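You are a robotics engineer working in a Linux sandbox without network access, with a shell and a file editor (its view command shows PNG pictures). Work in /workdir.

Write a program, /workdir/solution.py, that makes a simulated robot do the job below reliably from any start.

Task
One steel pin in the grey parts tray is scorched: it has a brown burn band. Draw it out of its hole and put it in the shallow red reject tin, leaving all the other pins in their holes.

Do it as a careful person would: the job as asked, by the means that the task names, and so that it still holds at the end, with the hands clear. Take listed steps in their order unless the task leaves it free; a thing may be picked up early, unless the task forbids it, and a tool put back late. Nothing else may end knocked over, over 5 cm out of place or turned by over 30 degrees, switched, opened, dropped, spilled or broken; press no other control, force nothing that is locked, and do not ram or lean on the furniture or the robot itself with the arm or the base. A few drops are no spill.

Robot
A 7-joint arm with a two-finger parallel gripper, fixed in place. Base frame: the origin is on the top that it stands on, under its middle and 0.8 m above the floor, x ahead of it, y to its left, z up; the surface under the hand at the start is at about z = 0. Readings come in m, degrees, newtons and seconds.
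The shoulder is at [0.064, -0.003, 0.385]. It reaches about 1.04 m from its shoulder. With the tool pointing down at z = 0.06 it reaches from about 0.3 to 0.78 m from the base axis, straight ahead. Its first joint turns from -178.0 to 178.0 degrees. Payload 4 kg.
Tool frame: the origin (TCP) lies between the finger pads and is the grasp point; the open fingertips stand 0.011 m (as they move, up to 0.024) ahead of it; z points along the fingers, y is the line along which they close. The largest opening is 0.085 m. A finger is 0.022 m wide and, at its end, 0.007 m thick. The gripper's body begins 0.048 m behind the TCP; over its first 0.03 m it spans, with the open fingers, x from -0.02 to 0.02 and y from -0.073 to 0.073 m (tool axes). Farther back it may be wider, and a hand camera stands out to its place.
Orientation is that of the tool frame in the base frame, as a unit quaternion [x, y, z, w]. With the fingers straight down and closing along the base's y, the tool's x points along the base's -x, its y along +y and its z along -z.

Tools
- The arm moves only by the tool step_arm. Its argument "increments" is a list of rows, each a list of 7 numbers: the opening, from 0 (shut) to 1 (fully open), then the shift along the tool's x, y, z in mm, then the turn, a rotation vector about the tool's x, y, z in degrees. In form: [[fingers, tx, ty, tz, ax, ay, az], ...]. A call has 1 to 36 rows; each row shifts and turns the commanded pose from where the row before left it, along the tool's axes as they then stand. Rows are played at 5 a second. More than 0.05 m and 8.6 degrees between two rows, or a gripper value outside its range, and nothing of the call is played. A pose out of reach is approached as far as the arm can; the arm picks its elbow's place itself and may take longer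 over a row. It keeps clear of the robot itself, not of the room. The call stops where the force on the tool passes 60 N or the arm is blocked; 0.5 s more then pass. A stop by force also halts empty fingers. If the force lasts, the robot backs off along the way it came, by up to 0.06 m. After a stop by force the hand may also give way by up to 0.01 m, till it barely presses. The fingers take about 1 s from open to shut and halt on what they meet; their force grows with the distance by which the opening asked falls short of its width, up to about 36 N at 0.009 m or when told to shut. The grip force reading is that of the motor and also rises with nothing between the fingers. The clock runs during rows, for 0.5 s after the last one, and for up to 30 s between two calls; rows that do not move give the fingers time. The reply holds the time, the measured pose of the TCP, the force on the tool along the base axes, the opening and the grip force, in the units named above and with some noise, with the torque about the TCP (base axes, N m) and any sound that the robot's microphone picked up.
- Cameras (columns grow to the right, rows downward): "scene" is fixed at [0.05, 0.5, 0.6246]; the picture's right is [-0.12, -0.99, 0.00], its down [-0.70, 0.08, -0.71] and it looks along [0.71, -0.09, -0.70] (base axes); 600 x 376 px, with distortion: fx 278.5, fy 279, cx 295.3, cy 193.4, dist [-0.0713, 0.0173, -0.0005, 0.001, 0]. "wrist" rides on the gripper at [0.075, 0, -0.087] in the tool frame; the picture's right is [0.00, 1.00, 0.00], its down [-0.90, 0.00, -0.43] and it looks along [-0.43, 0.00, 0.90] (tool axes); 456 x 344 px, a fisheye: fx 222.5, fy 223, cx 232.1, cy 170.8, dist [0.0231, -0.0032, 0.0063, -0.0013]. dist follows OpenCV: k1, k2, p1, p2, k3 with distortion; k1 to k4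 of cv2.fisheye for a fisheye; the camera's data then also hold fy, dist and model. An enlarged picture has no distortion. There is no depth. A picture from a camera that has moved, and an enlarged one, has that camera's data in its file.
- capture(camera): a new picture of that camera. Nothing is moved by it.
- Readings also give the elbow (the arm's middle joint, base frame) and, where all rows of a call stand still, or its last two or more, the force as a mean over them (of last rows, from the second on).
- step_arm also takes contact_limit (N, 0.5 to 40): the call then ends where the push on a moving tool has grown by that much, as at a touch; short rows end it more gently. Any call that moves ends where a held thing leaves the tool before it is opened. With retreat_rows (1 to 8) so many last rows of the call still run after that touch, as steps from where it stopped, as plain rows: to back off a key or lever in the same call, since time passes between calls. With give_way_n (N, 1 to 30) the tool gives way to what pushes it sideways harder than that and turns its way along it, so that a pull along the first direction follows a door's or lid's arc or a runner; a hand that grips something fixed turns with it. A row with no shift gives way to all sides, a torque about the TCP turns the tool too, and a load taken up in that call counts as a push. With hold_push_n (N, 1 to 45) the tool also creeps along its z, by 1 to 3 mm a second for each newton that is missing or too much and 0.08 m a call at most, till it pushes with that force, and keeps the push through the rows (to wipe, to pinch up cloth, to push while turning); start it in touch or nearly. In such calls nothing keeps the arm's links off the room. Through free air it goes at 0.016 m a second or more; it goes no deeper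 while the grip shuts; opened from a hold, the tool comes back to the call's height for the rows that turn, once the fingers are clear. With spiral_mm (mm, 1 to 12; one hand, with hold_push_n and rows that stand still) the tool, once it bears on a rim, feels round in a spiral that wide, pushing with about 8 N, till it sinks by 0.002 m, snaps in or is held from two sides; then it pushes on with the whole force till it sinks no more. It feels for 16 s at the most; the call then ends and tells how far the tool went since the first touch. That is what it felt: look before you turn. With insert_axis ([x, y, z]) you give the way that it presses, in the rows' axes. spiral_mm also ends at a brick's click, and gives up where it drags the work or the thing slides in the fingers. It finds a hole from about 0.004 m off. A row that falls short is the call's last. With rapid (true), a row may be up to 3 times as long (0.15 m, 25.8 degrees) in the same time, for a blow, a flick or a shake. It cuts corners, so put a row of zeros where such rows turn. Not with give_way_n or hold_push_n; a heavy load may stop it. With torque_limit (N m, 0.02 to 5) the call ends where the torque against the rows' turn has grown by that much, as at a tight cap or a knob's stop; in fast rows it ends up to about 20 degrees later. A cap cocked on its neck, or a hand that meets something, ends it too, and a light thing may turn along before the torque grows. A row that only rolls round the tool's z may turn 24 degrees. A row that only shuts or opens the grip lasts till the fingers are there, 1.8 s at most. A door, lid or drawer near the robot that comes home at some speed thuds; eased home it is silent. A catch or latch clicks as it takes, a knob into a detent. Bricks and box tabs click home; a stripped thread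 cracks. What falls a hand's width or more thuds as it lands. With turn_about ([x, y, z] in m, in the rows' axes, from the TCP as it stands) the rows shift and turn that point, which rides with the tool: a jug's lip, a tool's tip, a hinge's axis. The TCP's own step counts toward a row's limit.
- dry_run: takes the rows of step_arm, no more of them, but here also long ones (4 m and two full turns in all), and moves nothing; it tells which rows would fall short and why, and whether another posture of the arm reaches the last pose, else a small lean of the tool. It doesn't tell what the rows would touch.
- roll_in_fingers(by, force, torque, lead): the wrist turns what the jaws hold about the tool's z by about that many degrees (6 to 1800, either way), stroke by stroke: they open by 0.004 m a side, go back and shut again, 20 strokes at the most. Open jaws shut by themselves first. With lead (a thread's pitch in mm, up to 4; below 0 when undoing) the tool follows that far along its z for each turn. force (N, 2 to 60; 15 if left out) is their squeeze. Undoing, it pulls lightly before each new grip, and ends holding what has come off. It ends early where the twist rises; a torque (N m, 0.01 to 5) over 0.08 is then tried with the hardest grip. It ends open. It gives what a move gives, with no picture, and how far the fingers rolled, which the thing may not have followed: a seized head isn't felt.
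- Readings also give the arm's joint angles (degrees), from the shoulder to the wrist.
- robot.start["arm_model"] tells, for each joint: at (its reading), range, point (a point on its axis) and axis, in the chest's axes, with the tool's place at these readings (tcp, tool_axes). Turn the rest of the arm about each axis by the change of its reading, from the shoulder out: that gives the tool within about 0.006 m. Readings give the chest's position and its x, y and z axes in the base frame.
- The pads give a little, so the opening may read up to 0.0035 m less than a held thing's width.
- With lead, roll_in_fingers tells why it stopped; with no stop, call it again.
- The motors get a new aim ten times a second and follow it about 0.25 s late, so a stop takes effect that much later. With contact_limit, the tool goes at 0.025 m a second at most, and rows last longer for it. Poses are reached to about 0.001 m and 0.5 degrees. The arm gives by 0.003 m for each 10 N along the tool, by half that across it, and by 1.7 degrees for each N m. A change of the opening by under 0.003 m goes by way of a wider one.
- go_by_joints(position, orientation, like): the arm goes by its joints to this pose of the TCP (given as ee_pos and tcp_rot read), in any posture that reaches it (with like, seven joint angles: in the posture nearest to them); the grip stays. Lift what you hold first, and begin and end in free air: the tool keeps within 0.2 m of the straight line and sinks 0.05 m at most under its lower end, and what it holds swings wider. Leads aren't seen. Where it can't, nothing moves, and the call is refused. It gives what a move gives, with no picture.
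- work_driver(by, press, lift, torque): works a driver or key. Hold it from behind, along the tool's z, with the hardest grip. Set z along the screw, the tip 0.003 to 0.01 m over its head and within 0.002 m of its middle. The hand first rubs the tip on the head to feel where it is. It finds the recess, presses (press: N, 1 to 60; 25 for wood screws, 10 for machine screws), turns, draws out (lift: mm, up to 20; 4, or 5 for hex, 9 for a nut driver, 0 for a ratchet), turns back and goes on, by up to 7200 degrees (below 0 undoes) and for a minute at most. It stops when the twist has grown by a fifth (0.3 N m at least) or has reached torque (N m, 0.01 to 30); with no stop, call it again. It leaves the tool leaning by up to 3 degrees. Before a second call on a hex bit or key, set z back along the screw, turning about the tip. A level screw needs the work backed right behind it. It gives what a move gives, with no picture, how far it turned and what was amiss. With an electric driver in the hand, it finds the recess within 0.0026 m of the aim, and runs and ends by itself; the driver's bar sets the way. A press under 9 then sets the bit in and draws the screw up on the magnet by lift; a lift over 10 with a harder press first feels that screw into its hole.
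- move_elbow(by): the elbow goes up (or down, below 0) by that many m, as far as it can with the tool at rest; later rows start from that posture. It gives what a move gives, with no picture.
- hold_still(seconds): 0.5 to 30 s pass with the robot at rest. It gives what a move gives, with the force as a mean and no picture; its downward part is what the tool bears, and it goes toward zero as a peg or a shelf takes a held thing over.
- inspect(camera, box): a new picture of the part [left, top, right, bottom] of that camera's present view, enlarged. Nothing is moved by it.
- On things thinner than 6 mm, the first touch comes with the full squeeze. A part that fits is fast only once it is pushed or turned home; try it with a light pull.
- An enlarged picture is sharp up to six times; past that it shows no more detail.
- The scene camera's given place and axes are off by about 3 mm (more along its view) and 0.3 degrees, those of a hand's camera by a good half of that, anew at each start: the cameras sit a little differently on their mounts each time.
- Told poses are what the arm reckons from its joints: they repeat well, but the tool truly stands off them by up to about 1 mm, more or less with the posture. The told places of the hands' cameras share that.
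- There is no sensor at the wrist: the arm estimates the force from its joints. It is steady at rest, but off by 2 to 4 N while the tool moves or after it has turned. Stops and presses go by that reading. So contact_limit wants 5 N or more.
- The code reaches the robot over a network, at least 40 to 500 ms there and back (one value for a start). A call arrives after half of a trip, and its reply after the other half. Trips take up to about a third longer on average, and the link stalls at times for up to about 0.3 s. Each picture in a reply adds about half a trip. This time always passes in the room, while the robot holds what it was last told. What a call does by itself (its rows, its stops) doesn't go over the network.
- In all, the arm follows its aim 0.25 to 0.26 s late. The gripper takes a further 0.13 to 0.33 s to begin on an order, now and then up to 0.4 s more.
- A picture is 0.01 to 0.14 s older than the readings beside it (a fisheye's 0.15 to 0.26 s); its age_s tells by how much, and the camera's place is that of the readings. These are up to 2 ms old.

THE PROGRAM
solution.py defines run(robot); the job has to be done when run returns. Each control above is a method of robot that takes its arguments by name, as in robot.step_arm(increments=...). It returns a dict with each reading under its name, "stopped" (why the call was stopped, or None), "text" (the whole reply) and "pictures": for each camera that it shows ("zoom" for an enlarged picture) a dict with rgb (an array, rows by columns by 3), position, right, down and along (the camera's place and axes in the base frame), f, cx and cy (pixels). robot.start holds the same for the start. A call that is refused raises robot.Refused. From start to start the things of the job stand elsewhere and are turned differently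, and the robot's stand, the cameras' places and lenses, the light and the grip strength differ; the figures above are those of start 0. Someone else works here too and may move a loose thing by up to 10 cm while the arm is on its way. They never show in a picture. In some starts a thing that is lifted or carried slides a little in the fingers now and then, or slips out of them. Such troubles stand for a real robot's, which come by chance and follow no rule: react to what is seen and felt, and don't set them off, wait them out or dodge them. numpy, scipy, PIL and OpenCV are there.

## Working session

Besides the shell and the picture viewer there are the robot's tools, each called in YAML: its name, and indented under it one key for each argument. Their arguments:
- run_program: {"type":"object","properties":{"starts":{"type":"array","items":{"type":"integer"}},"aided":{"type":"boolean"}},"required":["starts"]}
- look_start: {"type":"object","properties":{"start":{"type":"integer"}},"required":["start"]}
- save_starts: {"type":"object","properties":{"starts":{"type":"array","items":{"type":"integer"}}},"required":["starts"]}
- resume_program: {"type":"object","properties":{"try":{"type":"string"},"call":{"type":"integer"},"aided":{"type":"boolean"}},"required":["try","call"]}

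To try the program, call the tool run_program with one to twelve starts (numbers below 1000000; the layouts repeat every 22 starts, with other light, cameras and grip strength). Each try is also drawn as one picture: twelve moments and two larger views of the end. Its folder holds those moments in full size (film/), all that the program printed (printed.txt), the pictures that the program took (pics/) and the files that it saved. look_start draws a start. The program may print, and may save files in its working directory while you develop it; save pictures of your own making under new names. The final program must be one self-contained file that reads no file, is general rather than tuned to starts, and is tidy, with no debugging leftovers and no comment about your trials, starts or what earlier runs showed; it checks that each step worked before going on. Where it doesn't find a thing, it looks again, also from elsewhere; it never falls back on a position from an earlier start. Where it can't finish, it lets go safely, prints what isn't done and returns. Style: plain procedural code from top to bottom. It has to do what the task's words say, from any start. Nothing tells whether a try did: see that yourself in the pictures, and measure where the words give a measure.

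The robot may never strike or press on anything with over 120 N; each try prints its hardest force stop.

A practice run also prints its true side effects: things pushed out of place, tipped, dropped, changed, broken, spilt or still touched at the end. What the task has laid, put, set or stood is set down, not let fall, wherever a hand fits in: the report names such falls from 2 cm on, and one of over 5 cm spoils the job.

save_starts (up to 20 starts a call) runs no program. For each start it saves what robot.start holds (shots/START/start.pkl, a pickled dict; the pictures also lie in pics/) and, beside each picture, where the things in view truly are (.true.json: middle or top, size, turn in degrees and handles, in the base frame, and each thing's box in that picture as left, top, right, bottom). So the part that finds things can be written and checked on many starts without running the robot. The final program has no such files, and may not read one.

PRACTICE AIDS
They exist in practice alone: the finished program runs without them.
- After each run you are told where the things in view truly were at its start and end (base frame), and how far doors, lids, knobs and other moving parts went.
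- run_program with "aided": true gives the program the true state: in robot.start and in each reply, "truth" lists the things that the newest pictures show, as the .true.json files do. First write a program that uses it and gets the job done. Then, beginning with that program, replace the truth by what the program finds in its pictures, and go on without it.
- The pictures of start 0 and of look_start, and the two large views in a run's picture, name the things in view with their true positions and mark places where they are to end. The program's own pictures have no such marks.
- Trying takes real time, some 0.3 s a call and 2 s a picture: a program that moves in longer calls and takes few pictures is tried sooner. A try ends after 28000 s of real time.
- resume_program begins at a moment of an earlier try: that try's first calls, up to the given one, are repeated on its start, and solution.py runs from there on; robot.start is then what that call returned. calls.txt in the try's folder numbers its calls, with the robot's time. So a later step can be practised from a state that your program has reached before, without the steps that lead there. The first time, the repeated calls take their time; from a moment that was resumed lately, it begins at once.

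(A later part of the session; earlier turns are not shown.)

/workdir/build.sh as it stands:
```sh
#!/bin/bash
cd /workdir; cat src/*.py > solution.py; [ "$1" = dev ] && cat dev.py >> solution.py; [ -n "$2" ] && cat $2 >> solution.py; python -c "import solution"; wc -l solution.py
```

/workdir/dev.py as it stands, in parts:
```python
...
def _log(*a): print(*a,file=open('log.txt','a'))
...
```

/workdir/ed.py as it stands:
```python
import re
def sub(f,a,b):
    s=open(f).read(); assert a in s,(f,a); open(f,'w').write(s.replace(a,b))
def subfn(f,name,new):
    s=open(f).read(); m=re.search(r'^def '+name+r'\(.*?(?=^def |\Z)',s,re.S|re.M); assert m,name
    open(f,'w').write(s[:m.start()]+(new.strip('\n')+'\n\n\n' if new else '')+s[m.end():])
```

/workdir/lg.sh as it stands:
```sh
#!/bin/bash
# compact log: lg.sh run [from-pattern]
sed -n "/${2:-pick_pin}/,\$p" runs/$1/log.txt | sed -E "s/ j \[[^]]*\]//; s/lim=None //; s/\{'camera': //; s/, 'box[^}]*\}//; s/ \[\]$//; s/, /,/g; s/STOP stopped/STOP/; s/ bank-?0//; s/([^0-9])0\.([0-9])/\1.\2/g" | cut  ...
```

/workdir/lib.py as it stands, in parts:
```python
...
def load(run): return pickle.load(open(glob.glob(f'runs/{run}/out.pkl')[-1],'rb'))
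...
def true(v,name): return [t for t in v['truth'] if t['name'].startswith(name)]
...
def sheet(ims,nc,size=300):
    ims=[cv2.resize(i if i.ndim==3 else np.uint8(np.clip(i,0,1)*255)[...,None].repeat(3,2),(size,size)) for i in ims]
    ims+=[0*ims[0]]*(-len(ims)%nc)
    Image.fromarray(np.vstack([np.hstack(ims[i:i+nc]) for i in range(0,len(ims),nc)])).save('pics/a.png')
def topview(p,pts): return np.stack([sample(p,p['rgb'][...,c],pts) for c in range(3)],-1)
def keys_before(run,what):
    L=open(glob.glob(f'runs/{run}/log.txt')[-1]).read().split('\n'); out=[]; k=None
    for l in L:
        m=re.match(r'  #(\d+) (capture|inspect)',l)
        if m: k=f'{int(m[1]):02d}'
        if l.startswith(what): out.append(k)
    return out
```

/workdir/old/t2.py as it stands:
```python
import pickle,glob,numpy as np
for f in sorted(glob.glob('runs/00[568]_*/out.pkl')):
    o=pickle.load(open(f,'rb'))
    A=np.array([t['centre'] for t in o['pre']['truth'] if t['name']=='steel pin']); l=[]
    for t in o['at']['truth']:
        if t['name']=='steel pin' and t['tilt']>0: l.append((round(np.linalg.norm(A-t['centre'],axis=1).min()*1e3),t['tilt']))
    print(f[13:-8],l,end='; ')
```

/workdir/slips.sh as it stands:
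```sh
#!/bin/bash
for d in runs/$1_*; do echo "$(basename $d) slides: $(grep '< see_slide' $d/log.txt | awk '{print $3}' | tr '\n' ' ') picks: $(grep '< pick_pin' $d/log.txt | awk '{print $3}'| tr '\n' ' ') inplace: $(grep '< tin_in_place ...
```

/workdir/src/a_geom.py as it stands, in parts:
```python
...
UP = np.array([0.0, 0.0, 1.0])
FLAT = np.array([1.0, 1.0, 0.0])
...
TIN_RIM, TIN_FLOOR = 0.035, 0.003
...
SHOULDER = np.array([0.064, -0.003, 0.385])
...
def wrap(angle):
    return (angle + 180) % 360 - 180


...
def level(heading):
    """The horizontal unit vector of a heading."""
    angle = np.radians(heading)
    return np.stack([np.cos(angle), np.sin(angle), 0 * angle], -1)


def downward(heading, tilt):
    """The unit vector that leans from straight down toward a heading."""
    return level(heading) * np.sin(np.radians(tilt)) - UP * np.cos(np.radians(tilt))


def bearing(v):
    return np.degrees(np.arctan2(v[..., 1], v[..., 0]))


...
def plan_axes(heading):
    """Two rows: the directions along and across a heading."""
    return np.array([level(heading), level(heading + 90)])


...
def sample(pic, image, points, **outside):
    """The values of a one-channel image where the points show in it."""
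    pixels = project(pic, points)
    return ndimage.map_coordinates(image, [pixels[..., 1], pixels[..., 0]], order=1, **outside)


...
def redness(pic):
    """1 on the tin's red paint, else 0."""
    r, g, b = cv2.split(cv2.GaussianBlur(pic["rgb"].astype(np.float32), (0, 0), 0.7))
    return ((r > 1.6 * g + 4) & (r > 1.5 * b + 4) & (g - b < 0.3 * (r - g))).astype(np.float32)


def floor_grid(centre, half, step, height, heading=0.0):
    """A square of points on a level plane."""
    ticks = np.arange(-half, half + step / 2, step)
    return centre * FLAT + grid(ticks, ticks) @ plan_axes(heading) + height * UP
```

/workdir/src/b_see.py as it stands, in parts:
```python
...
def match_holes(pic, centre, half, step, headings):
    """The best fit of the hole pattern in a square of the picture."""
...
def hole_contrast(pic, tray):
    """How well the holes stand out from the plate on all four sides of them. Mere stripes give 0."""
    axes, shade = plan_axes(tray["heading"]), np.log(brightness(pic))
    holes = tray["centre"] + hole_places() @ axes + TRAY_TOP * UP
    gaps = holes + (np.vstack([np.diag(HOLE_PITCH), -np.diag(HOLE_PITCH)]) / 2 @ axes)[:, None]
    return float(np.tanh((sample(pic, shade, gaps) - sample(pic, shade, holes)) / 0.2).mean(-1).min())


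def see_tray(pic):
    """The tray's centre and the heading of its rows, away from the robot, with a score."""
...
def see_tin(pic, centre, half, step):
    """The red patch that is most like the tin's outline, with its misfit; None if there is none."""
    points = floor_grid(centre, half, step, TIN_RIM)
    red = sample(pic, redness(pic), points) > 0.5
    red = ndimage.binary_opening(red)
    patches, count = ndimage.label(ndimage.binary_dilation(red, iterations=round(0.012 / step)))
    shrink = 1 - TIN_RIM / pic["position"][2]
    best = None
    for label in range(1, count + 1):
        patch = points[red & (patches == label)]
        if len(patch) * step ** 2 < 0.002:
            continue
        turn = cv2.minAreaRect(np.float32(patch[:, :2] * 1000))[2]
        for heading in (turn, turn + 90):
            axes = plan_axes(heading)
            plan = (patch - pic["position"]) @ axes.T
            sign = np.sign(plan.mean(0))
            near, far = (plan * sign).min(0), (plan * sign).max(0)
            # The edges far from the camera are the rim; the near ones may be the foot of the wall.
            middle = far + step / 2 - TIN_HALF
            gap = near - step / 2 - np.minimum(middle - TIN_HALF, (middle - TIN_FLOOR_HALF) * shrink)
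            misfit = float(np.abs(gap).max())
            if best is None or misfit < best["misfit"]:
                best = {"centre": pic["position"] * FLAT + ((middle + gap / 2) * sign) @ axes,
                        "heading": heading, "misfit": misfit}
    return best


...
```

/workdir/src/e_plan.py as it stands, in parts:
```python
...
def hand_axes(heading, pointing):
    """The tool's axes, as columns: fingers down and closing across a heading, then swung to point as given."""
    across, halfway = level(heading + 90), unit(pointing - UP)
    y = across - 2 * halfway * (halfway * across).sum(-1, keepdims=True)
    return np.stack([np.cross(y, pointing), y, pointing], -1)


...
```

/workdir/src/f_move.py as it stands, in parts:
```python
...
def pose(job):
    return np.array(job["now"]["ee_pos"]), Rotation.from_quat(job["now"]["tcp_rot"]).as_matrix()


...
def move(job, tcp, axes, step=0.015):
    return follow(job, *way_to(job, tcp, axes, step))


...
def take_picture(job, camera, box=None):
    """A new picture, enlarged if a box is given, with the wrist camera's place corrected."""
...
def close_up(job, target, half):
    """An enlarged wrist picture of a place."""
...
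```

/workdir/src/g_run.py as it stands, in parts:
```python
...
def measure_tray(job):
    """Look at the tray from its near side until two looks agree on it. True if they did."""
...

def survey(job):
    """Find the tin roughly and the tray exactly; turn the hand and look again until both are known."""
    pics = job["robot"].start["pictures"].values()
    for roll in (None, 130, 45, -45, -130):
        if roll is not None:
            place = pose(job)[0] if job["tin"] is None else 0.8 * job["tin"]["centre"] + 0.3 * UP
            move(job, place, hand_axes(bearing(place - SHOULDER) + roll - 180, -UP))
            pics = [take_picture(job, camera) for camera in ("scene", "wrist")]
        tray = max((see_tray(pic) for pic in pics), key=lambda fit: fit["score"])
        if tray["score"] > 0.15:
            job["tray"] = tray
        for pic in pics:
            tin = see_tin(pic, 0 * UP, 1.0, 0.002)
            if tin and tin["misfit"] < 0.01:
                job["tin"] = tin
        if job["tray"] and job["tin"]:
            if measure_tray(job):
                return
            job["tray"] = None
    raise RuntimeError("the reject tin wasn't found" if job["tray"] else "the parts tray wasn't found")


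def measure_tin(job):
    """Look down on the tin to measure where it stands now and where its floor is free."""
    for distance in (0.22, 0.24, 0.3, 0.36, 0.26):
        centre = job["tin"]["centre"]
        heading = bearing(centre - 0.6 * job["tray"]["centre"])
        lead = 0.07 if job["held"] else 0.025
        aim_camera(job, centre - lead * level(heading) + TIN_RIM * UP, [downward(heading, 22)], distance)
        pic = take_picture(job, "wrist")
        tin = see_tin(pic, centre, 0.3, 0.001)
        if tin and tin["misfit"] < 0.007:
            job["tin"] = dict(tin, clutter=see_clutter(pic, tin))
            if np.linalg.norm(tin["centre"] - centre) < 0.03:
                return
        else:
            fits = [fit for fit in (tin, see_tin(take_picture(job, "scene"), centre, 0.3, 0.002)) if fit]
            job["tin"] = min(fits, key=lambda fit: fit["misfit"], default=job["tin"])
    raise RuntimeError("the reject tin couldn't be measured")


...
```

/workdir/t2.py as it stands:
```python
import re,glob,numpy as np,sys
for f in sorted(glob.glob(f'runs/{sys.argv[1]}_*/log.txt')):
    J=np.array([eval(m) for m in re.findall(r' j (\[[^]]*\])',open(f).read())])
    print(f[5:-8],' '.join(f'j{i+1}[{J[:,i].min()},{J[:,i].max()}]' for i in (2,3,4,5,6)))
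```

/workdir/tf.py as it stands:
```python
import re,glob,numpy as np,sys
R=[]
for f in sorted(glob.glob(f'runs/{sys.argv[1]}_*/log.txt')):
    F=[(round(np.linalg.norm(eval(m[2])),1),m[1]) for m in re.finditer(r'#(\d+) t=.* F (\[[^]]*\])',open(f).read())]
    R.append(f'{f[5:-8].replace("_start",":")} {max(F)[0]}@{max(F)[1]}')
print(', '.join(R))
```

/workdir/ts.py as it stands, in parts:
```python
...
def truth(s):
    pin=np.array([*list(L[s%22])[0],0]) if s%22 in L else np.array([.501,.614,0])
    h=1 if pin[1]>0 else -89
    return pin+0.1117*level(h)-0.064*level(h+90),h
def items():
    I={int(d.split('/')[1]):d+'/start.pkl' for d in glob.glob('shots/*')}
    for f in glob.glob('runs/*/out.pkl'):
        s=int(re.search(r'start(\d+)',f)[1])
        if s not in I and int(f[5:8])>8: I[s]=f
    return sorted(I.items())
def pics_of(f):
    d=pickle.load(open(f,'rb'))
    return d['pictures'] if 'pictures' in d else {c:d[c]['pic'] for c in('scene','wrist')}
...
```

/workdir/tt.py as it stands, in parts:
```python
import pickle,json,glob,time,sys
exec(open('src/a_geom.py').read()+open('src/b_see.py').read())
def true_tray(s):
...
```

```bash
cd /workdir && ./slips.sh 026; ./lg.sh 026_start1007 . | sed -n '2,/measure_tray/p'; ./lg.sh 026_start1007 lay_pin; ./lg.sh 026_start1069 . | sed -n '/measure_tray/,/find_pin/p'; python tf.py 026
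```

```text
026_start1006 slides: 0.0000  picks: True  inplace: True  tri: 71 73  tray: 07 14 06 17 51  reach: 0 
026_start1007 slides: -0.0020  picks: True  inplace: True  tri: 70 66  tray: 15 46 15 57 15 08 15 53 15 42 58  reach: 0 
026_start1013 slides: -0.0010  picks: True  inplace: True  tri: 72 68  tray: 03 < see_tray {score=-0.0009 centre=[0.928, -0.376, 0.0] heading=-41.5000} < see_tray {score=-0.0150 centre=[0.618, -0.576, 0.0] heading=-90.5000} 33 52  reach: 0 
026_start1015 slides: -0.0010  picks: True  inplace: True  tri: 70 72  tray: < see_tray {score=-0.1417 centre=[0.302, -0.366, 0.0] heading=-90.0000} 10 < see_tray {score=-0.1309 centre=[0.302, -0.224, 0.0] heading=-90.5000} 21 40  reach: 0 
026_start1029 slides: -0.0010  picks: True  inplace: True  tri: 69 68  tray: 50 15 46 45  reach: 0 
026_start1033 slides: 0.0000  picks: True  inplace: True  tri: 68 57  tray: < see_tray {score=-0.0212 centre=[0.178, 0.244, 0.0] heading=0.0000} 00 < see_tray {score=-0.0028 centre=[0.178, 0.244, 0.0] heading=0.0000} 12 00 20 37  reach: 0 
026_start1036 slides: 0.0000  picks: True  inplace: True  tri: 69 65  tray: 10 04 10 33 42  reach: 0 
026_start1042 slides: -0.0210 0.0010  picks: True  inplace: True True  tri: 71 65  tray: 08 06 07 17 43 47  reach: 0 
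026_start1064 slides: -0.0130 0.0000  picks: True  inplace: True True  tri: 74 60  tray: < see_tray {score=-0.0512 centre=[-0.478, 0.474, 0.0] heading=177.0000} 02 < see_tray {score=-0.0004 centre=[0.008, 0.64, 0.0] heading=121.5000} 16 34 45  reach: 0 
026_start1069 slides: -0.0180 -0.0010  picks: True  inplace: True True  tri: 68 64  tray: < see_tray {score=-0.0035 centre=[0.116, 0.228, 0.0] heading=3.0000} 01 01 16 62 53  reach: 0 
026_start510 slides: -0.0010  picks: True  inplace: True  tri: 72 64  tray: < see_tray {score=-0.0338 centre=[0.15, 0.272, 0.0] heading=0.0000} 07 < see_tray {score=-0.0242 centre=[0.15, 0.272, 0.0] heading=0.0000} 32 55  reach: 0 
< see_camera_offset -.0005
< see_tray {score=.1559 centre=[.622,.57,.0] heading=2.0000}
< see_tray {score=.4639 centre=[.614,.55,.0] heading=1.0000}
< see_tin {centre=[.1515,.5943,.0] heading=108.4349 misfit=.0112}
  #2 t=6.9 rows=3 [.4843,.271,.3057] R(h-17 lean-0) F [1.0,2.1,-.5] op .0853 .1  
  #3 capture 'scene'}
  #4 capture 'wrist'}
< see_tray {score=.1525 centre=[.622,.57,.0] heading=2.0000}
< see_tray {score=.5716 centre=[.614,.548,.0] heading=1.0000}
< see_tin {centre=[.1515,.5943,.0] heading=108.4349 misfit=.0112}
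  #5 t=15.8 rows=11 [.4842,.2713,.3061] R(h-102 lean0) F [3.0,1.6,-1.9] op .0853 .1  
  #6 capture 'scene'}
  #7 capture 'wrist'}
< see_tray {score=.1502 centre=[.622,.57,.0] heading=2.0000}
< see_tray {score=.0853 centre=[.612,.322,.0] heading=-.5000}
< see_tin {centre=[.1515,.5943,.0] heading=108.4349 misfit=.0112}
< see_tin {centre=[.1652,.5687,.0] heading=19.6538 misfit=.0365}
  #8 t=25.2 rows=12 [.4841,.2711,.3062] R(h168 lean0) F [2.5,4.3,-2.8] op .0853 .1  
  #9 capture 'scene'}
  #10 capture 'wrist'}
< see_tray {score=.1511 centre=[.622,.57,.0] heading=2.0000}
< see_tray {score=.5376 centre=[.63,.554,.0] heading=1.0000}
< see_tin {centre=[.1515,.5943,.0] heading=108.4349 misfit=.0112}
< see_tin {centre=[.1227,.5823,.0] heading=134.3704 misfit=.0422}
  #11 t=34.2 rows=11 [.4839,.2714,.3063] R(h83 lean-0) F [2.8,3.0,-1.9] op .0853 .1  
  #12 capture 'scene'}
  #13 capture 'wrist'}
< see_tray {score=.1531 centre=[.622,.57,.0] heading=2.0000}
< see_tray {score=.4291 centre=[.616,.552,.0] heading=1.0000}
< see_tin {centre=[.1515,.5943,.0] heading=108.4349 misfit=.0112}
< see_tin {centre=[.1525,.6076,.0] heading=111.8014 misfit=.0028}
> measure_tray ()
> lay_pin ()
< plan_release ([.155,.5888,.0336],R(h-9 lean-35))
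  #38 t=97.2 rows=17 [.1547,.5896,.0791] R(h-10 lean-35) F [-3.0,2.3,-1.3] op .0116 41.8  
  #39 t=98.1 rows=1 [.1554,.5885,.0751] R(h-10 lean-35) F [-3.1,3.3,-1.4] op .0116 41.5  
  #40 capture 'wrist'}
< see_slide -.0020
< tin_in_place True
  #41 t=101.6 rows=11 lim=6 [.1555,.5885,.0333] R(h-10 lean-35) F [-.8,.0,.7] op .0116 42.1  
  #42 t=102.6 rows=1 [.1548,.5883,.0339] R(h-10 lean-35 bank-1) F [-1.8,-.6,.3] op .0116 41.8  
  #43 t=104.4 rows=3 [.1549,.5884,.0339] R(h-10 lean-35 bank-1) F [-2.1,-1.5,.8] op .0216 .4  
  #44 t=106.7 rows=8 [.155,.5885,.0938] R(h-10 lean-35) F [.2,-.4,-1.0] op .0216 .0  
  #45 t=109.3 rows=3 [.1548,.588,.0931] R(h-10 lean-35) F [-.2,-.5,.6] op .0853 .1  
> measure_tin ()
  #46 t=110.5 rows=2 [.1552,.5884,.1225] R(h-10 lean-35) F [-1.6,-.4,-1.2] op .0853 .0  
  #47 t=113.1 rows=9 [.2252,.5135,.1265] R(h-50 lean-35) F [-1.2,-.8,-1.4] op .0853 .1  
  #48 capture 'wrist'}
< see_tin {centre=[.1492,.6021,.0] heading=110.5560 misfit=.0007}
> find_pin ()
  #49 t=114.5 rows=1 [.2249,.5133,.1307] R(h-50 lean-35) F [.5,-.7,.2] op .0853 .1  
  #50 t=117.7 rows=12 [.1443,.59,.1834] R(h-10 lean9) F [.9,-.5,-2.0] op .0853 .1  
  #51 capture 'wrist'}
< see_pins {band=[.1634,.6124,-.0174] axis=[.9877,.0188,.1553] score=.6756 spot=[.1518,.6123,.018]}[.24,.11]
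  #52 inspect 'wrist'
< see_pins {band=[.1633,.6127,-.0156] axis=[.985,.027,.1702] score=.7293 spot=[.1518,.6123,.018]}[.09,.08]
  #53 t=122.4 rows=5 [.1775,.6617,.1264] R(h-10 lean9) F [1.2,-1.3,.7] op .0853 .0  
  #54 t=123.3 rows=1 [.1789,.662,.119] R(h-10 lean9) F [1.9,-2.7,-1.0] op .0853 .0  
  #55 inspect 'wrist'
< see_pins {band=[.1597,.6038,-.0108] axis=[.9572,.152,.2461] score=.7150 spot=[.1508,.6143,.018]}[.12,.08]
< triangulate_pin {band=[.152,.6117,.0103] axis=[.9991,.0418,-.0029] score=.6657 sight=[.3365,-.1263,-.9332]}
< find_pin {band=[.152,.6117,.0103] axis=[.9991,.0418,-.0029] score=.6657 sight=[.3365,-.1263,-.9332]}
< lies_in_tin True
> withdraw ()
  #56 t=126.7 rows=3 [.1788,.6609,.1589] R(h-10 lean9) F [-.1,-2.0,-.5] op .0853 .0  
cpu 39.180982975999996
> measure_tray ()
  #5 t=18.3 rows=15 [.4241,.6417,.2192] R(h-0 lean27) F [-.4,-.7,1.7] op .0853 .1  
  #6 t=19.1 rows=1 [.4227,.6437,.2107] R(h-0 lean26) F [-.6,-1.4,.5] op .0853 .1  
  #7 capture 'wrist'}
< see_tray {score=.6298 centre=[.562,.552,.0] heading=.5000}
  #8 t=22.4 rows=1 [.4224,.643,.214] R(h-0 lean26) F [-.5,-1.1,.2] op .0853 .0  
  #9 t=23.9 rows=4 [.4048,.5498,.2262] R(h0 lean26) F [.0,-2.4,.4] op .0853 .1  
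  #10 capture 'wrist'}
< see_tray {score=.5308 centre=[.562,.55,.0] heading=.5000}
< measure_tray True
> measure_tin ()
  #11 t=30.1 rows=15 [.2053,.5485,.1303] R(h-49 lean-35) F [.8,2.6,-1.6] op .0853 .0  
  #12 t=30.9 rows=1 [.2039,.5484,.1255] R(h-50 lean-35) F [-.5,2.4,-.9] op .0853 .0  
  #13 capture 'wrist'}
< see_tin {centre=[.1303,.641,.0] heading=139.1276 misfit=.0015}
> find_pin ()
026:1006 5.9@29, 026:1007 5.7@8, 026:1013 7.1@28, 026:1015 5.0@18, 026:1029 7.5@9, 026:1033 3.2@11, 026:1036 4.3@31, 026:1042 2.6@34, 026:1064 3.4@14, 026:1069 6.6@31, 026:510 4.7@16
```

```bash
cd /workdir && cat > t.py <<'E'
from lib import *
ims=[]
for s in (1006,1015,1033,1042,1064,1069,1013,510):
    D=load(f'026_start{s}'); ims.append(D['04']['pic']['rgb'])
sheet(ims,4,300)
from ts import *
for s,f in items():
    if s<22:
        d=pickle.load(open(f,'rb')); c,h=truth(s); T={t['name']:t for k in('scene','wrist') for t in json.load(open(f'shots/{s}/pics/000_{k}.true.json'))['things']}['reject tin']
        p=0.8*np.array(T['centre'])*FLAT
        print(s,np.round(d['ee_pos'],2),np.round(p[:2],2),'rel',round(wrap(bearing(c-p)-bearing(p-SHOULDER))),round(np.linalg.norm(c-p),2),end=' | ')
E
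python t.py
```

```text
0 [0.27 0.37 0.27] [0.25 0.4 ] rel -44 0.39 | 1 [ 0.27 -0.35  0.34] [ 0.49 -0.24] rel -52 0.42 | 2 [0.11 0.43 0.31] [0.25 0.41] rel -45 0.39 | 3 [ 0.56 -0.23  0.27] [ 0.46 -0.24] rel -49 0.43 | 4 [-0.02  0.46  0.32] [0.15 0.48] rel -70 0.42 | 5 [ 0.21 -0.44  0.31] [ 0.38 -0.17] rel -44 0.52 | 6 [0.22 0.42 0.35] [0.15 0.48] rel -72 0.47 | 7 [0.21 0.4  0.28] [0.1  0.47] rel -75 0.47 | 8 [0.38 0.23 0.31] [0.12 0.55] rel -85 0.45 | 9 [0.02 0.46 0.29] [0.12 0.53] rel -82 0.45 | 10 [0.07 0.46 0.27] [0.16 0.52] rel -76 0.45 | 11 [0.29 0.36 0.36] [0.26 0.45] rel -51 0.36 | 12 [ 0.4  -0.36  0.34] [ 0.47 -0.26] rel -48 0.41 | 13 [0.07 0.42 0.34] [0.1  0.51] rel -81 0.46 | 14 [0.52 0.15 0.3 ] [0.2 0.4] rel -52 0.44 | 15 [ 0.5  -0.24  0.29] [ 0.54 -0.25] rel -62 0.41 | 16 [0.28 0.37 0.34] [0.16 0.55] rel -81 0.46 | 17 [0.1  0.49 0.28] [0.12 0.48] rel -76 0.5 | 18 [0.27 0.37 0.35] [0.26 0.49] rel -60 0.36 | 19 [0.54 0.08 0.3 ] [ 0.49 -0.25] rel -52 0.41 | 20 [ 0.28 -0.49  0.27] [ 0.42 -0.17] rel -51 0.51 | 21 [0.02 0.51 0.3 ] [0.14 0.47] rel -71 0.48 | 
```

View /workdir/pics/a.png

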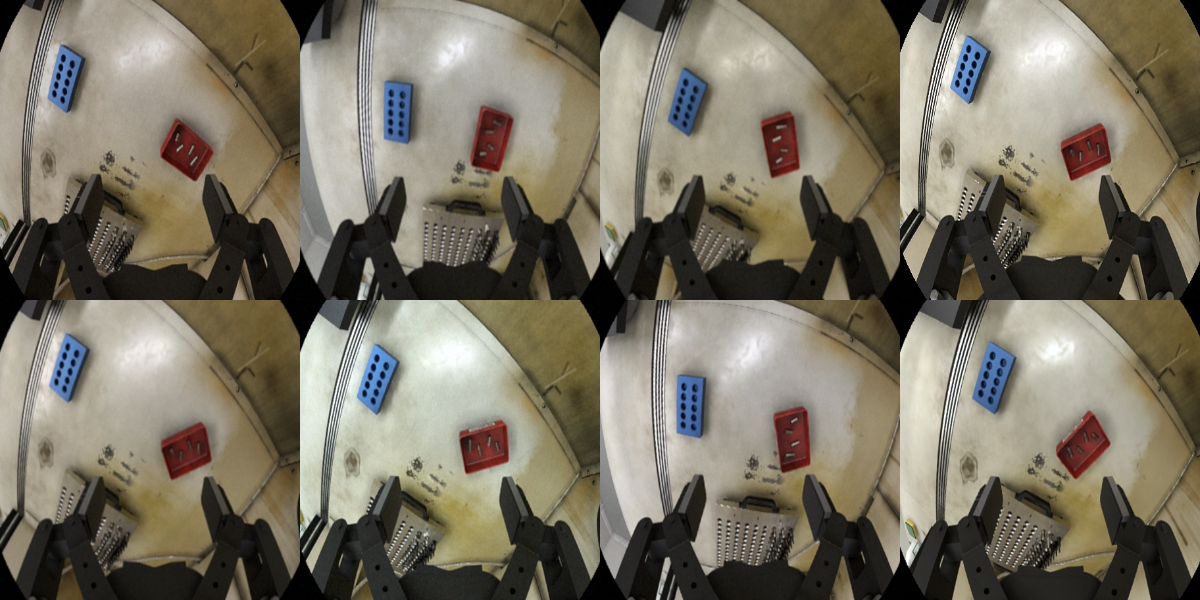

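```bash
cd /workdir && cat hook_blind.py && python - <<'E'
from ed import *
subfn('src/g_run.py','survey','''
def survey(job):
    """Find the tin roughly and the tray exactly; turn the hand and look again until both are known."""
    pics, place = job["robot"].start["pictures"].values(), pose(job)[0]
    for roll in (None, 115, 45, -45, -130):
        if roll is not None:
            heading = bearing(place - SHOULDER) + roll - 180
            move(job, place + 0.06 * level(heading), hand_axes(heading, downward(heading, 22)))
            pics = [take_picture(job, camera) for camera in ("scene", "wrist")]
        tray = max((see_tray(pic) for pic in pics), key=lambda fit: fit["score"])
        if tray["score"] > 0.15:
            job["tray"] = tray
        tin = min((see_tin(pic, 0 * UP, 1.0, 0.002) for pic in pics), key=lambda fit: fit["misfit"])
        if tin["misfit"] < 0.02:
            job["tin"], place = tin, 0.8 * tin["centre"] + 0.3 * UP
        if job["tray"] and job["tin"]:
            if measure_tray(job):
                return
            job["tray"] = None
    raise RuntimeError("the reject tin wasn't found" if job["tray"] else "the parts tray wasn't found")
''')
sub('src/b_see.py','''with its misfit; None if there is none."""''','''with its misfit, which is endless if there is none."""''')
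sub('src/b_see.py','''    best = None
    for label''','''    best = {"misfit": np.inf}
    for label''')
sub('src/b_see.py','''if best is None or misfit <''','''if misfit <''')
sub('src/g_run.py','''        if tin and tin["misfit"] < 0.007:''','''        if tin["misfit"] < 0.007:''')
sub('src/g_run.py','''            fits = [fit for fit in (tin, see_tin(take_picture(job, "scene"), centre, 0.3, 0.002)) if fit]
            job["tin"] = min(fits, key=lambda fit: fit["misfit"], default=job["tin"])
''','''            tin = min(tin, see_tin(take_picture(job, "scene"), centre, 0.3, 0.002), key=lambda fit: fit["misfit"])
            if tin["misfit"] < np.inf:
                job["tin"] = tin
''')
E
python - <<'E'
import glob,re,numpy as np
# misfits of close looks at the tin
M=[]
for f in sorted(glob.glob('/workdir/runs/0[12]*/log.txt')):
    on=False
    for l in open(f):
        if l.startswith('>'): on='measure_tin' in l
        if on and l.startswith('< see_tin'): M.append((float(re.search(r'misfit=([\d.]+)',l)[1]),f.split('/')[3]))
M.sort(); print(len(M),M[len(M)//2],M[-12:])
E
./build.sh dev
```

```text
# blind survey and blind search first, then a failure while carrying
_ST={'tray':8,'pin':11}
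_st,_sp,_tip=see_tray,see_pins,tin_in_place
def see_tray(p):
    r=_st(p); _ST['tray']-=1
    return dict(r,score=0.) if _ST['tray']>=0 else r
def see_pins(p,pts):
    _ST['pin']-=1
    return [] if _ST['pin']>=0 else _sp(p,pts)
def tin_in_place(j,p): return False
211 (0.0014, '021_start503') [(0.0031, '014_start418'), (0.0031, '014_start418'), (0.0032, '011_start206'), (0.0032, '013_start2'), (0.0033, '013_start2'), (0.0034, '016_start15'), (0.0034, '019_start59'), (0.0036, '026_start510'), (0.0039, '026_start510'), (0.0042, '026_start1006'), (0.0051, '026_start1006'), (0.0069, '013_start5')]
974 solution.py
```

```bash
cd /workdir && cat > t.py <<'E'
from lib import *
ims=[]
for run in ('026_start1006','013_start5','026_start510'):
    D=load(run); L=open(f'runs/{run}/log.txt').read().split('\n'); on=False; best=(0,)
    for l in L:
        m=re.match(r'  #(\d+) (capture|inspect)',l)
        if m: k=f'{int(m[1]):02d}'
        if l.startswith('>'): on='measure_tin' in l
        if on and l.startswith('< see_tin'):
            v=[float(x) for x in re.findall(r'-?\d+\.\d+',l)]; best=max(best,(v[4],k,v))
    _,k,v=best; p=D[k]['pic']; c=np.array(v[:3]); pts=floor_grid(c,0.1,0.001,TIN_RIM,v[3]); print(run,k,v)
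    im=topview(p,pts).copy(); red=np.uint8(sample(p,redness(p),pts)>.5)
    cv2.drawContours(im,cv2.findContours(red,cv2.RETR_LIST,cv2.CHAIN_APPROX_NONE)[0],-1,(0,255,255),1); cv2.rectangle(im,(55,35),(145,165),(0,255,0),1); ims.append(im)
sheet(ims,3,330)
E
python t.py
```

```text
026_start1006 38 [0.1919, 0.6955, 0.0, 90.0, 0.0051]
013_start5 53 [0.4735, -0.2158, 0.0, 66.1613, 0.0069]
026_start510 10 [0.183, 0.5958, 0.0, 162.4076, 0.0039]
```

View /workdir/pics/a.png

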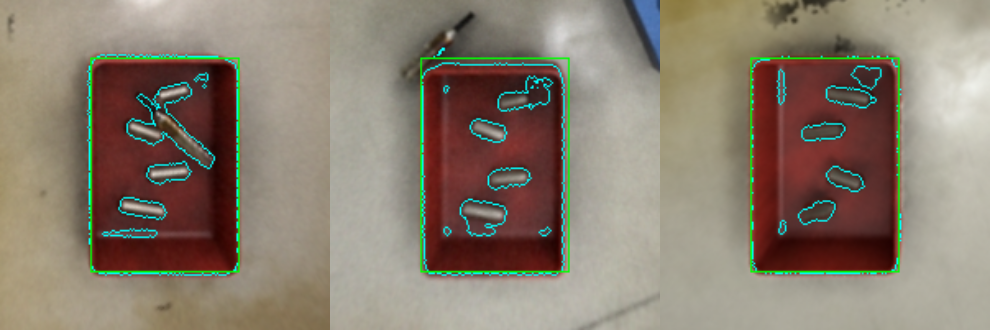

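```bash
cd /workdir && python - <<'E'
from ed import *
sub('src/g_run.py','''    for distance in (0.22, 0.24, 0.3, 0.36, 0.26):
        centre = job["tin"]''','''    for distance, tolerance in ((0.22, 0.008), (0.24, 0.008), (0.3, 0.01), (0.36, 0.012), (0.26, 0.016)):
        centre = job["tin"]''')
sub('src/g_run.py','''if tin["misfit"] < 0.007:''','''if tin["misfit"] < tolerance:''')
E
cat > hook_blind2.py <<'E'

_st,_stin,_sv=see_tray,see_tin,survey
def survey(job):
    global see_tray,see_tin
    see_tin=lambda *a: {'misfit':np.inf}
    try: _sv(job)
    except RuntimeError as e: _log('!!!',e)
    job['tray']=None; see_tin=_stin; see_tray=lambda p: dict(_st(p),score=0.)
    _sv(job)
E
./build.sh dev hook_blind2.py
```

```text
983 solution.py
```

run_program:
  starts: [4,8,19,5]
  aided: true

```text
start 4: the program ran to its end; ended at 100 s after 26 calls; force stops 0; side effects: none; picture: runs/027_start4/film.png
truly, at the start (base frame, m): scorched pin middle [0.451, 0.614, 0.056], turned 57.0 degrees; reject tin middle [0.185, 0.595, 0.018], turned -17.0 degrees; broken pin stub middle [0.165, 0.593, 0.01], turned -37.0 degrees; broken pin stub middle [0.151, 0.616, 0.01], turned -3.0 degrees; pin rack middle [0.18, 0.315, 0.013], turned 0.0 degrees; broken pin stub middle [0.201, 0.597, 0.01], turned -11.0 degrees; broken pin stub middle [0.218, 0.573, 0.01], turned -26.0 degrees
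truly, at the end (base frame, m): scorched pin middle [0.451, 0.614, 0.056], turned 57.0 degrees; reject tin middle [0.185, 0.595, 0.018], turned -17.0 degrees; broken pin stub middle [0.165, 0.593, 0.01], turned -37.0 degrees; broken pin stub middle [0.151, 0.616, 0.01], turned -3.0 degrees; broken pin stub middle [0.201, 0.597, 0.01], turned -11.0 degrees; broken pin stub middle [0.218, 0.573, 0.01], turned -26.0 degrees; pin rack middle [0.18, 0.315, 0.013], turned 0.0 degrees; steel pin middle [0.45, 0.646, 0.056], turned 47.0 degrees
Not done: the scorched pin wasn't seen to end in the reject tin; the parts tray wasn't found.

start 8: the program ran to its end; ended at 99 s after 27 calls; force stops 0; side effects: none; picture: runs/027_start8/film.png
truly, at the start (base frame, m): scorched pin middle [0.451, 0.614, 0.056], turned 57.0 degrees; reject tin middle [0.146, 0.693, 0.018], turned 147.0 degrees; pin rack middle [0.18, 0.315, 0.013], turned 0.0 degrees
truly, at the end (base frame, m): reject tin middle [0.146, 0.693, 0.018], turned 147.0 degrees; broken pin stub middle [0.13, 0.695, 0.01], turned 153.0 degrees; broken pin stub middle [0.173, 0.664, 0.01], turned 161.0 degrees; broken pin stub middle [0.165, 0.689, 0.01], turned 127.0 degrees; broken pin stub middle [0.12, 0.723, 0.01], turned 138.0 degrees; pin rack middle [0.18, 0.315, 0.013], turned 0.0 degrees; loader power cable middle [-0.06, 0.996, 0.271]; sensor lead middle [-0.015, 1.014, 0.371]; sensor lead middle [0.007, 1.026, 0.371]
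Not done: the scorched pin wasn't seen to end in the reject tin; the parts tray wasn't found.

start 19: the program ran to its end; ended at 88 s after 26 calls; force stops 0; side effects: none; picture: runs/027_start19/film.png
truly, at the start (base frame, m): scorched pin middle [0.614, -0.551, 0.056], turned -33.0 degrees; reject tin middle [0.614, -0.315, 0.018], turned -146.0 degrees; cell lamp switch middle [0.128, 0.155, 0.27], turned to 35.0 degrees (shut -35.0, open 35.0)
truly, at the end (base frame, m): scorched pin middle [0.614, -0.551, 0.056], turned -33.0 degrees; reject tin middle [0.614, -0.315, 0.018], turned -146.0 degrees; broken pin stub middle [0.625, -0.299, 0.01], turned -166.0 degrees; broken pin stub middle [0.577, -0.327, 0.01], turned -155.0 degrees; broken pin stub middle [0.606, -0.329, 0.01], turned -140.0 degrees; broken pin stub middle [0.651, -0.302, 0.01], turned -132.0 degrees; pin rack middle [0.315, -0.28, 0.013], turned -90.0 degrees; steel pin middle [0.646, -0.55, 0.056], turned -43.0 degrees; steel pin middle [0.678, -0.55, 0.056], turned -53.0 degrees; steel pin middle [0.614, -0.571, 0.056], turned 4.0 degrees; steel pin middle [0.646, -0.571, 0.056], turned -6.0 degrees; steel pin middle [0.678, -0.57, 0.056], turned -16.0 degrees; steel pin middle [0.615, -0.592, 0.056], turned 41.0 degrees
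truly, parts that move: cell lamp switch turns from -35 (shut) to 35 (open) degrees: 35 at the start, 35 to 35 on the way, 35 at the end; emergency stop button slides from 0 (shut) to 8 (open) mm: 0 at the start, 0 to 0 on the way, 0 at the end
Not done: the scorched pin wasn't seen to end in the reject tin; the parts tray wasn't found.

start 5: the program ran to its end; ended at 97 s after 27 calls; force stops 0; side effects: none; picture: runs/027_start5/film.png
truly, at the start (base frame, m): scorched pin middle [0.614, -0.551, 0.056], turned -33.0 degrees; reject tin middle [0.477, -0.208, 0.018], turned 66.0 degrees; pin rack middle [0.315, -0.28, 0.013], turned -90.0 degrees; broken pin stub middle [0.452, -0.239, 0.01], turned 80.0 degrees
truly, at the end (base frame, m): scorched pin middle [0.614, -0.551, 0.056], turned -33.0 degrees; reject tin middle [0.477, -0.208, 0.018], turned 66.0 degrees; broken pin stub middle [0.477, -0.192, 0.01], turned 72.0 degrees; broken pin stub middle [0.502, -0.178, 0.01], turned 57.0 degrees; broken pin stub middle [0.477, -0.228, 0.01], turned 46.0 degrees; broken pin stub middle [0.452, -0.239, 0.01], turned 80.0 degrees; pin rack middle [0.315, -0.28, 0.013], turned -90.0 degrees; cell lamp switch middle [0.128, 0.155, 0.27], turned to 35.0 degrees (shut -35.0, open 35.0)
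truly, parts that move: cell lamp switch turns from -35 (shut) to 35 (open) degrees: 35 at the start, 35 to 35 on the way, 35 at the end; emergency stop button slides from 0 (shut) to 8 (open) mm: 0 at the start, 0 to 0 on the way, 0 at the end
Not done: the scorched pin wasn't seen to end in the reject tin; the parts tray wasn't found.
```

```bash
cd /workdir && P=$(ls runs | tail -1 | cut -c1-3); echo $P; python tf.py $P; python t2.py $P; for d in runs/${P}_*; do echo $d $(grep '< see_tray' $d/log.txt | sed 's/.*score=\(-\?0\...\).*/\1/' | sed -n '2~2p'); done; grep -c "out of reach" runs/${P}_*/log.txt
```

```text
027
027:19 9.6@17, 027:4 6.9@26, 027:5 3.0@14, 027:8 7.5@24
027_start19 j3[-29,32] j4[77,94] j5[-44,43] j6[56,85] j7[-94,90]
027_start4 j3[-34,9] j4[81,98] j5[-31,46] j6[48,84] j7[-111,87]
027_start5 j3[-46,6] j4[83,118] j5[-29,46] j6[40,85] j7[-106,78]
027_start8 j3[-22,31] j4[63,112] j5[-38,39] j6[49,90] j7[-103,88]
runs/027_start19 -0.02 0.10 0.01 -0.00 0.00 -0.02 0.36 0.30 0.00 -0.00
runs/027_start4 0.07 0.22 0.26 0.08 -0.06 0.07 0.26 0.42 0.02 -0.06
runs/027_start5 0.17 0.11 0.02 0.17 0.23 0.17 0.16 0.09 -0.06 -0.09
runs/027_start8 0.33 0.33 -0.00 0.00 0.35 0.33 0.33 0.39 0.00 -0.00
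runs/027_start19/log.txt:0
runs/027_start4/log.txt:0
runs/027_start5/log.txt:0
runs/027_start8/log.txt:0
```

```bash
cd /workdir && ./lg.sh 027_start19 '#14' | grep rows | head -3; cat > t.py <<'E'
from ts import *
ims=[]
for s in (19,4,5,8):
    run=f'027_start{s}'; D=load(run); k=keys_before(run,'< see_tray')[13]; p=D[k]['pic']; ims.append(p['rgb']); c,h=truth(s)
    t=match_holes(p, 0 * UP, 1.1, 0.004, np.arange(0, 180, 3)); t2=see_tray(p)
    print(s,k,round(t['score'],2),round(t2['score'],2),round(hole_contrast(p,t2),2),np.round((t2['centre']-c)@plan_axes(h).T,3), D['01']['pic']['rgb'].shape)
sheet(ims,4,300)
E
python t.py
```

```text
  #14 t=53.4 rows=29 [.4872,-.3165,.3002] R(h-96 lean22) F [4.7,-4.3,1.4] op .0853 .2  ['hardest press of base,trunk or arm so far: 66 N','stops so far: 1']
  #17 t=62.4 rows=13 [.4375,-.2635,.2998] R(h-165 lean22) F [7.7,-5.5,1.8] op .0853 .0  ['hardest press of base,trunk or arm so far: 66 N','stops so far: 1']
  #20 t=72.0 rows=16 [.4796,-.192,.2994] R(h105 lean22) F [3.0,-5.3,.8] op .0853 .1  ['hardest press of base,trunk or arm so far: 66 N','stops so far: 1']
19 16 0.3 0.36 0.81 [-0.001  0.002] (456, 456, 3)
4 16 0.27 0.27 0.59 [-0.007  0.   ] (456, 456, 3)
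5 17 0.16 0.17 0.38 [-0.003 -0.004] (456, 456, 3)
8 17 0.29 0.32 0.56 [-0.005 -0.002] (456, 456, 3)
```

View /workdir/pics/a.png

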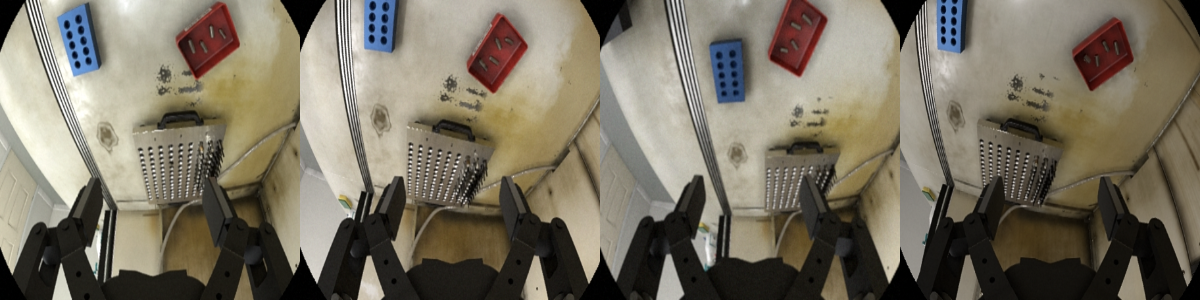

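```bash
cd /workdir && grep -l "hardest press\|stops so far" runs/*/log.txt; grep -h "hardest press" runs/*/log.txt | wc -l; grep rows runs/027_start19/log.txt | head -5 | cut -c1-420; ls runs/027_start19/film; grep -ho "\['.*" runs/*/log.txt | sed 's/[0-9.]\+/N/g' | sort | uniq -c | sort -rn | cut -c1-220 | head
```

```text
runs/027_start19/log.txt
6
  #2 t=8.3 rows=11 lim=None [0.5727, 0.0264, 0.2964] R(h-56 lean22 bank0) j [-4, 32, -29, 94, 43, 60, 80] F [3.4, -1.6, 0.2] op 0.0853 0.0  
  #5 t=17.1 rows=13 lim=None [0.5037, 0.0271, 0.2974] R(h-125 lean22 bank0) j [5, 37, -15, 81, 22, 83, 30] F [6.2, -2.8, 2.2] op 0.0853 0.0  
  #8 t=26.6 rows=16 lim=None [0.4897, 0.1109, 0.2961] R(h144 lean22 bank0) j [4, 36, -2, 81, -14, 81, -36] F [4.8, -3.8, 0.8] op 0.0853 0.0  
  #11 t=35.6 rows=16 lim=None [0.5461, 0.1057, 0.2881] R(h94 lean17 bank1) j [8, 32, 9, 88, -24, 64, -74] F [3.6, -2.7, 1.6] op 0.0853 0.0 STOP stopped in row 11: the arm was blocked (forearm on something outside); the commanded pose is now the measured one ['the forearm leant on something, up to 67 N', 'hardest press of base, trunk or arm so far: 66 N', 'stops so far: 1']
  #14 t=53.4 rows=29 lim=None [0.4872, -0.3165, 0.3002] R(h-96 lean22 bank-0) j [-32, 31, -11, 90, 32, 57, 90] F [4.7, -4.3, 1.4] op 0.0853 0.2  ['hardest press of base, trunk or arm so far: 66 N', 'stops so far: 1']
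00_0s.png
01_8s.png
02_17s.png
03_27s.png
04_36s.png
05_36s.png
06_53s.png
07_62s.png
08_72s.png
09_81s.png
10_81s.png
11_88s.png
     21 ['out of reach, approached as far as the arm can: row N (row N: joint N at its end (N is at the shoulder); short by N m and N degrees)']
      7 ['out of reach, approached as far as the arm can: row N (row N: joint N at its end (N is at the shoulder); short by N m and N degrees)'] 
      5 ['hardest press of base, trunk or arm so far: N N', 'stops so far: N']
      2 ['out of reach, approached as far as the arm can: row N (row N: joint N, N at its end (N is at the shoulder); short by N m and N degrees)']
      1 ['the forearm leant on something, up to N N', 'hardest press of base, trunk or arm so far: N N', 'stops so far: N']
      1 ['heard: thud']
```

View /workdir/runs/027_start19/film.png

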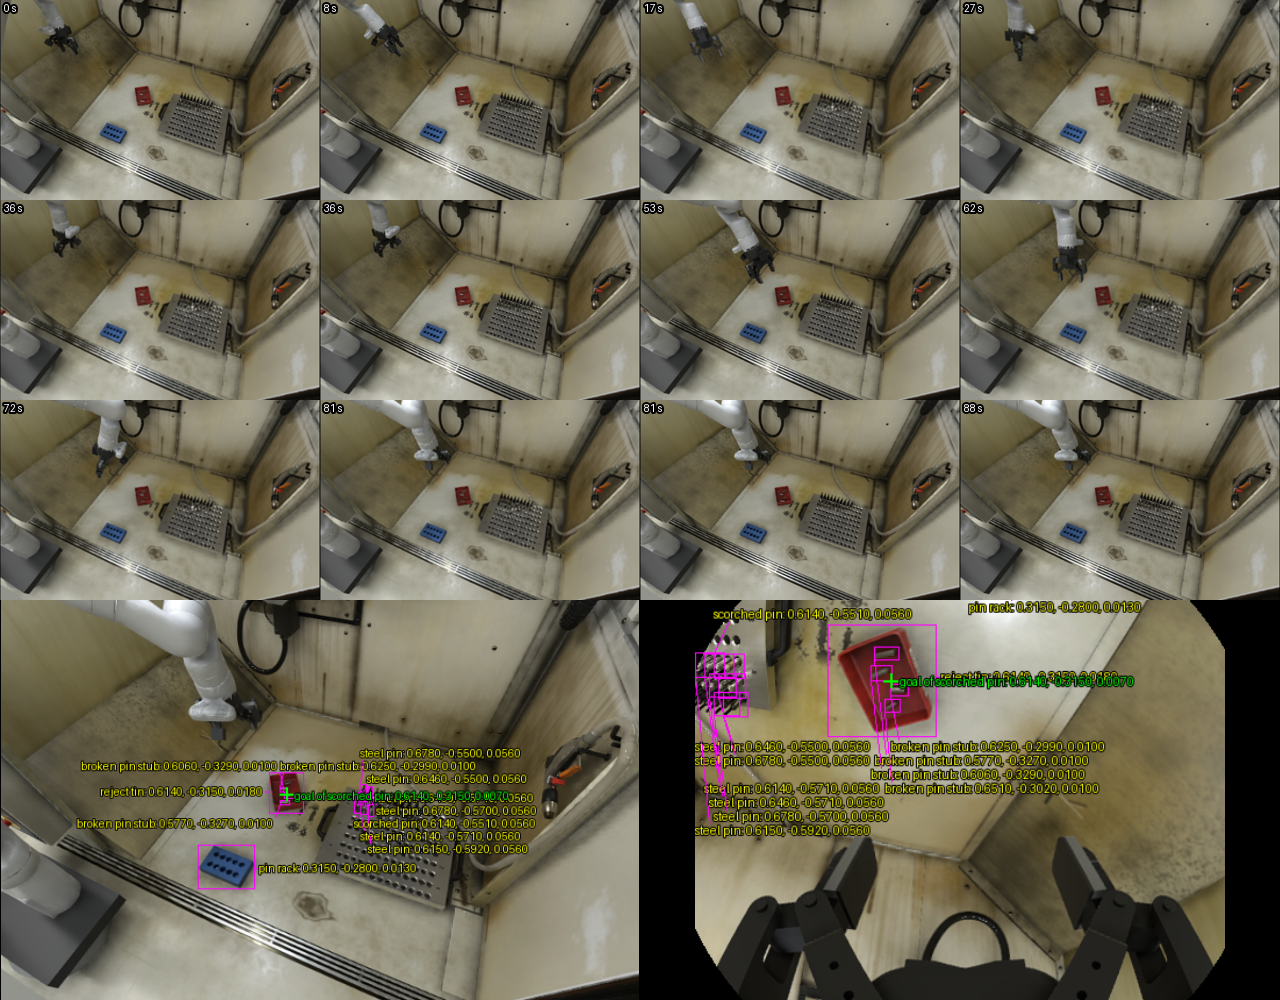

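```bash
cd /workdir && python - <<'E'
from ed import *
subfn('src/g_run.py','survey','''
def look_about(job, roll):
    """Roll the hand and take new pictures. Over the tin there is room to lean it too, and so to see farther."""
    place, lean = (0.8 * job["tin"]["centre"] + 0.3 * UP, 20) if job["tin"] else (pose(job)[0], 0)
    heading = bearing(place - SHOULDER) + roll - 180
    move(job, place + 0.003 * lean * level(heading), hand_axes(heading, downward(heading, lean)))
    if job["now"]["stopped"]:
        raise RuntimeError(f"there was no room to look about ({job['now']['stopped']})")
    ahead = place * FLAT + 0.42 * level(heading)
    return [take_picture(job, "scene"), take_picture(job, "wrist"), close_up(job, ahead, 0.28)]


def survey(job):
    """Find the tin roughly and the tray exactly; turn the hand and look again until both are known."""
    for roll in (None, 115, 45, -45, -130, 135):
        pics = job["robot"].start["pictures"].values() if roll is None else look_about(job, roll)
        tray = max((see_tray(pic) for pic in pics), key=lambda fit: fit["score"])
        if tray["score"] > 0.15:
            job["tray"] = tray
        tin = min((see_tin(pic, 0 * UP, 1.0, 0.002) for pic in pics), key=lambda fit: fit["misfit"])
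        if tin["misfit"] < 0.02:
            job["tin"] = tin
        if job["tray"] and job["tin"]:
            if measure_tray(job):
                return
            job["tray"] = None
    raise RuntimeError("the reject tin wasn't found" if job["tray"] else "the parts tray wasn't found")
''')
E
./build.sh dev; sed -i 's/s\/.\*score=0\\.\\(..\\).\*\/\\1\/'"'"' | tr '"'"'\\n'"'"' '"'"' '"'"') reach/s\/.*score=\\(-\\?\\)0\\.\\(..\\).*\/\\1\\2\/'"'"' | tr '"'"'\\n'"'"' '"'"' '"'"') press: $(grep -c leant $d\/log.txt) reach/' slips.sh; ./slips.sh 026 | tail -2
cat > ts4.py <<'E'
# which starts would now be accepted from their first pictures, and how far off
from ts import *
R=pickle.load(open('ts.pkl','rb')); I=dict(items()); out=[]
for s,A in R:
    P=pics_of(I[s]); c,h=truth(s)
    sc=[min(A[k,0],hole_contrast(P[n],dict(centre=c+A[k,1:3]@plan_axes(h),heading=h+A[k,3]))) for k,n in enumerate(('scene','wrist'))]
    k=int(np.argmax(sc)); out.append((s,s%22,round(sc[k],2),*np.round(A[k,1:3],2).tolist()))
print('second look',[o[:2] for o in out if o[2]<=.15]); print('far',[tuple(map(float,o)) for o in out if o[2]>.15 and np.hypot(*o[3:])>.07])
E
python ts4.py
```

```text
981 solution.py
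026_start1069 slides: -0.0180 -0.0010  picks: True  inplace: True True  tri: 68 64  tray: -00 01 01 16 62 53  press: 0 reach: 0 
026_start510 slides: -0.0010  picks: True  inplace: True  tri: 72 64  tray: -03 07 -02 32 55  press: 0 reach: 0 
second look [(311, 3), (400, 4), (407, 11), (510, 4), (1006, 16), (1013, 1), (1015, 3), (1033, 21), (1036, 2), (1042, 8), (1064, 8), (1069, 13)]
far [(209.0, 11.0, 0.25, -0.01, -0.07), (504.0, 20.0, 0.19, -0.08, 0.03), (1020.0, 8.0, 0.21, -0.11, 0.01), (1022.0, 10.0, 0.18, -0.08, 0.01), (1040.0, 6.0, 0.27, -0.08, 0.0), (1063.0, 7.0, 0.22, -0.1, 0.01), (1075.0, 19.0, 0.16, -0.08, -0.03)]
```

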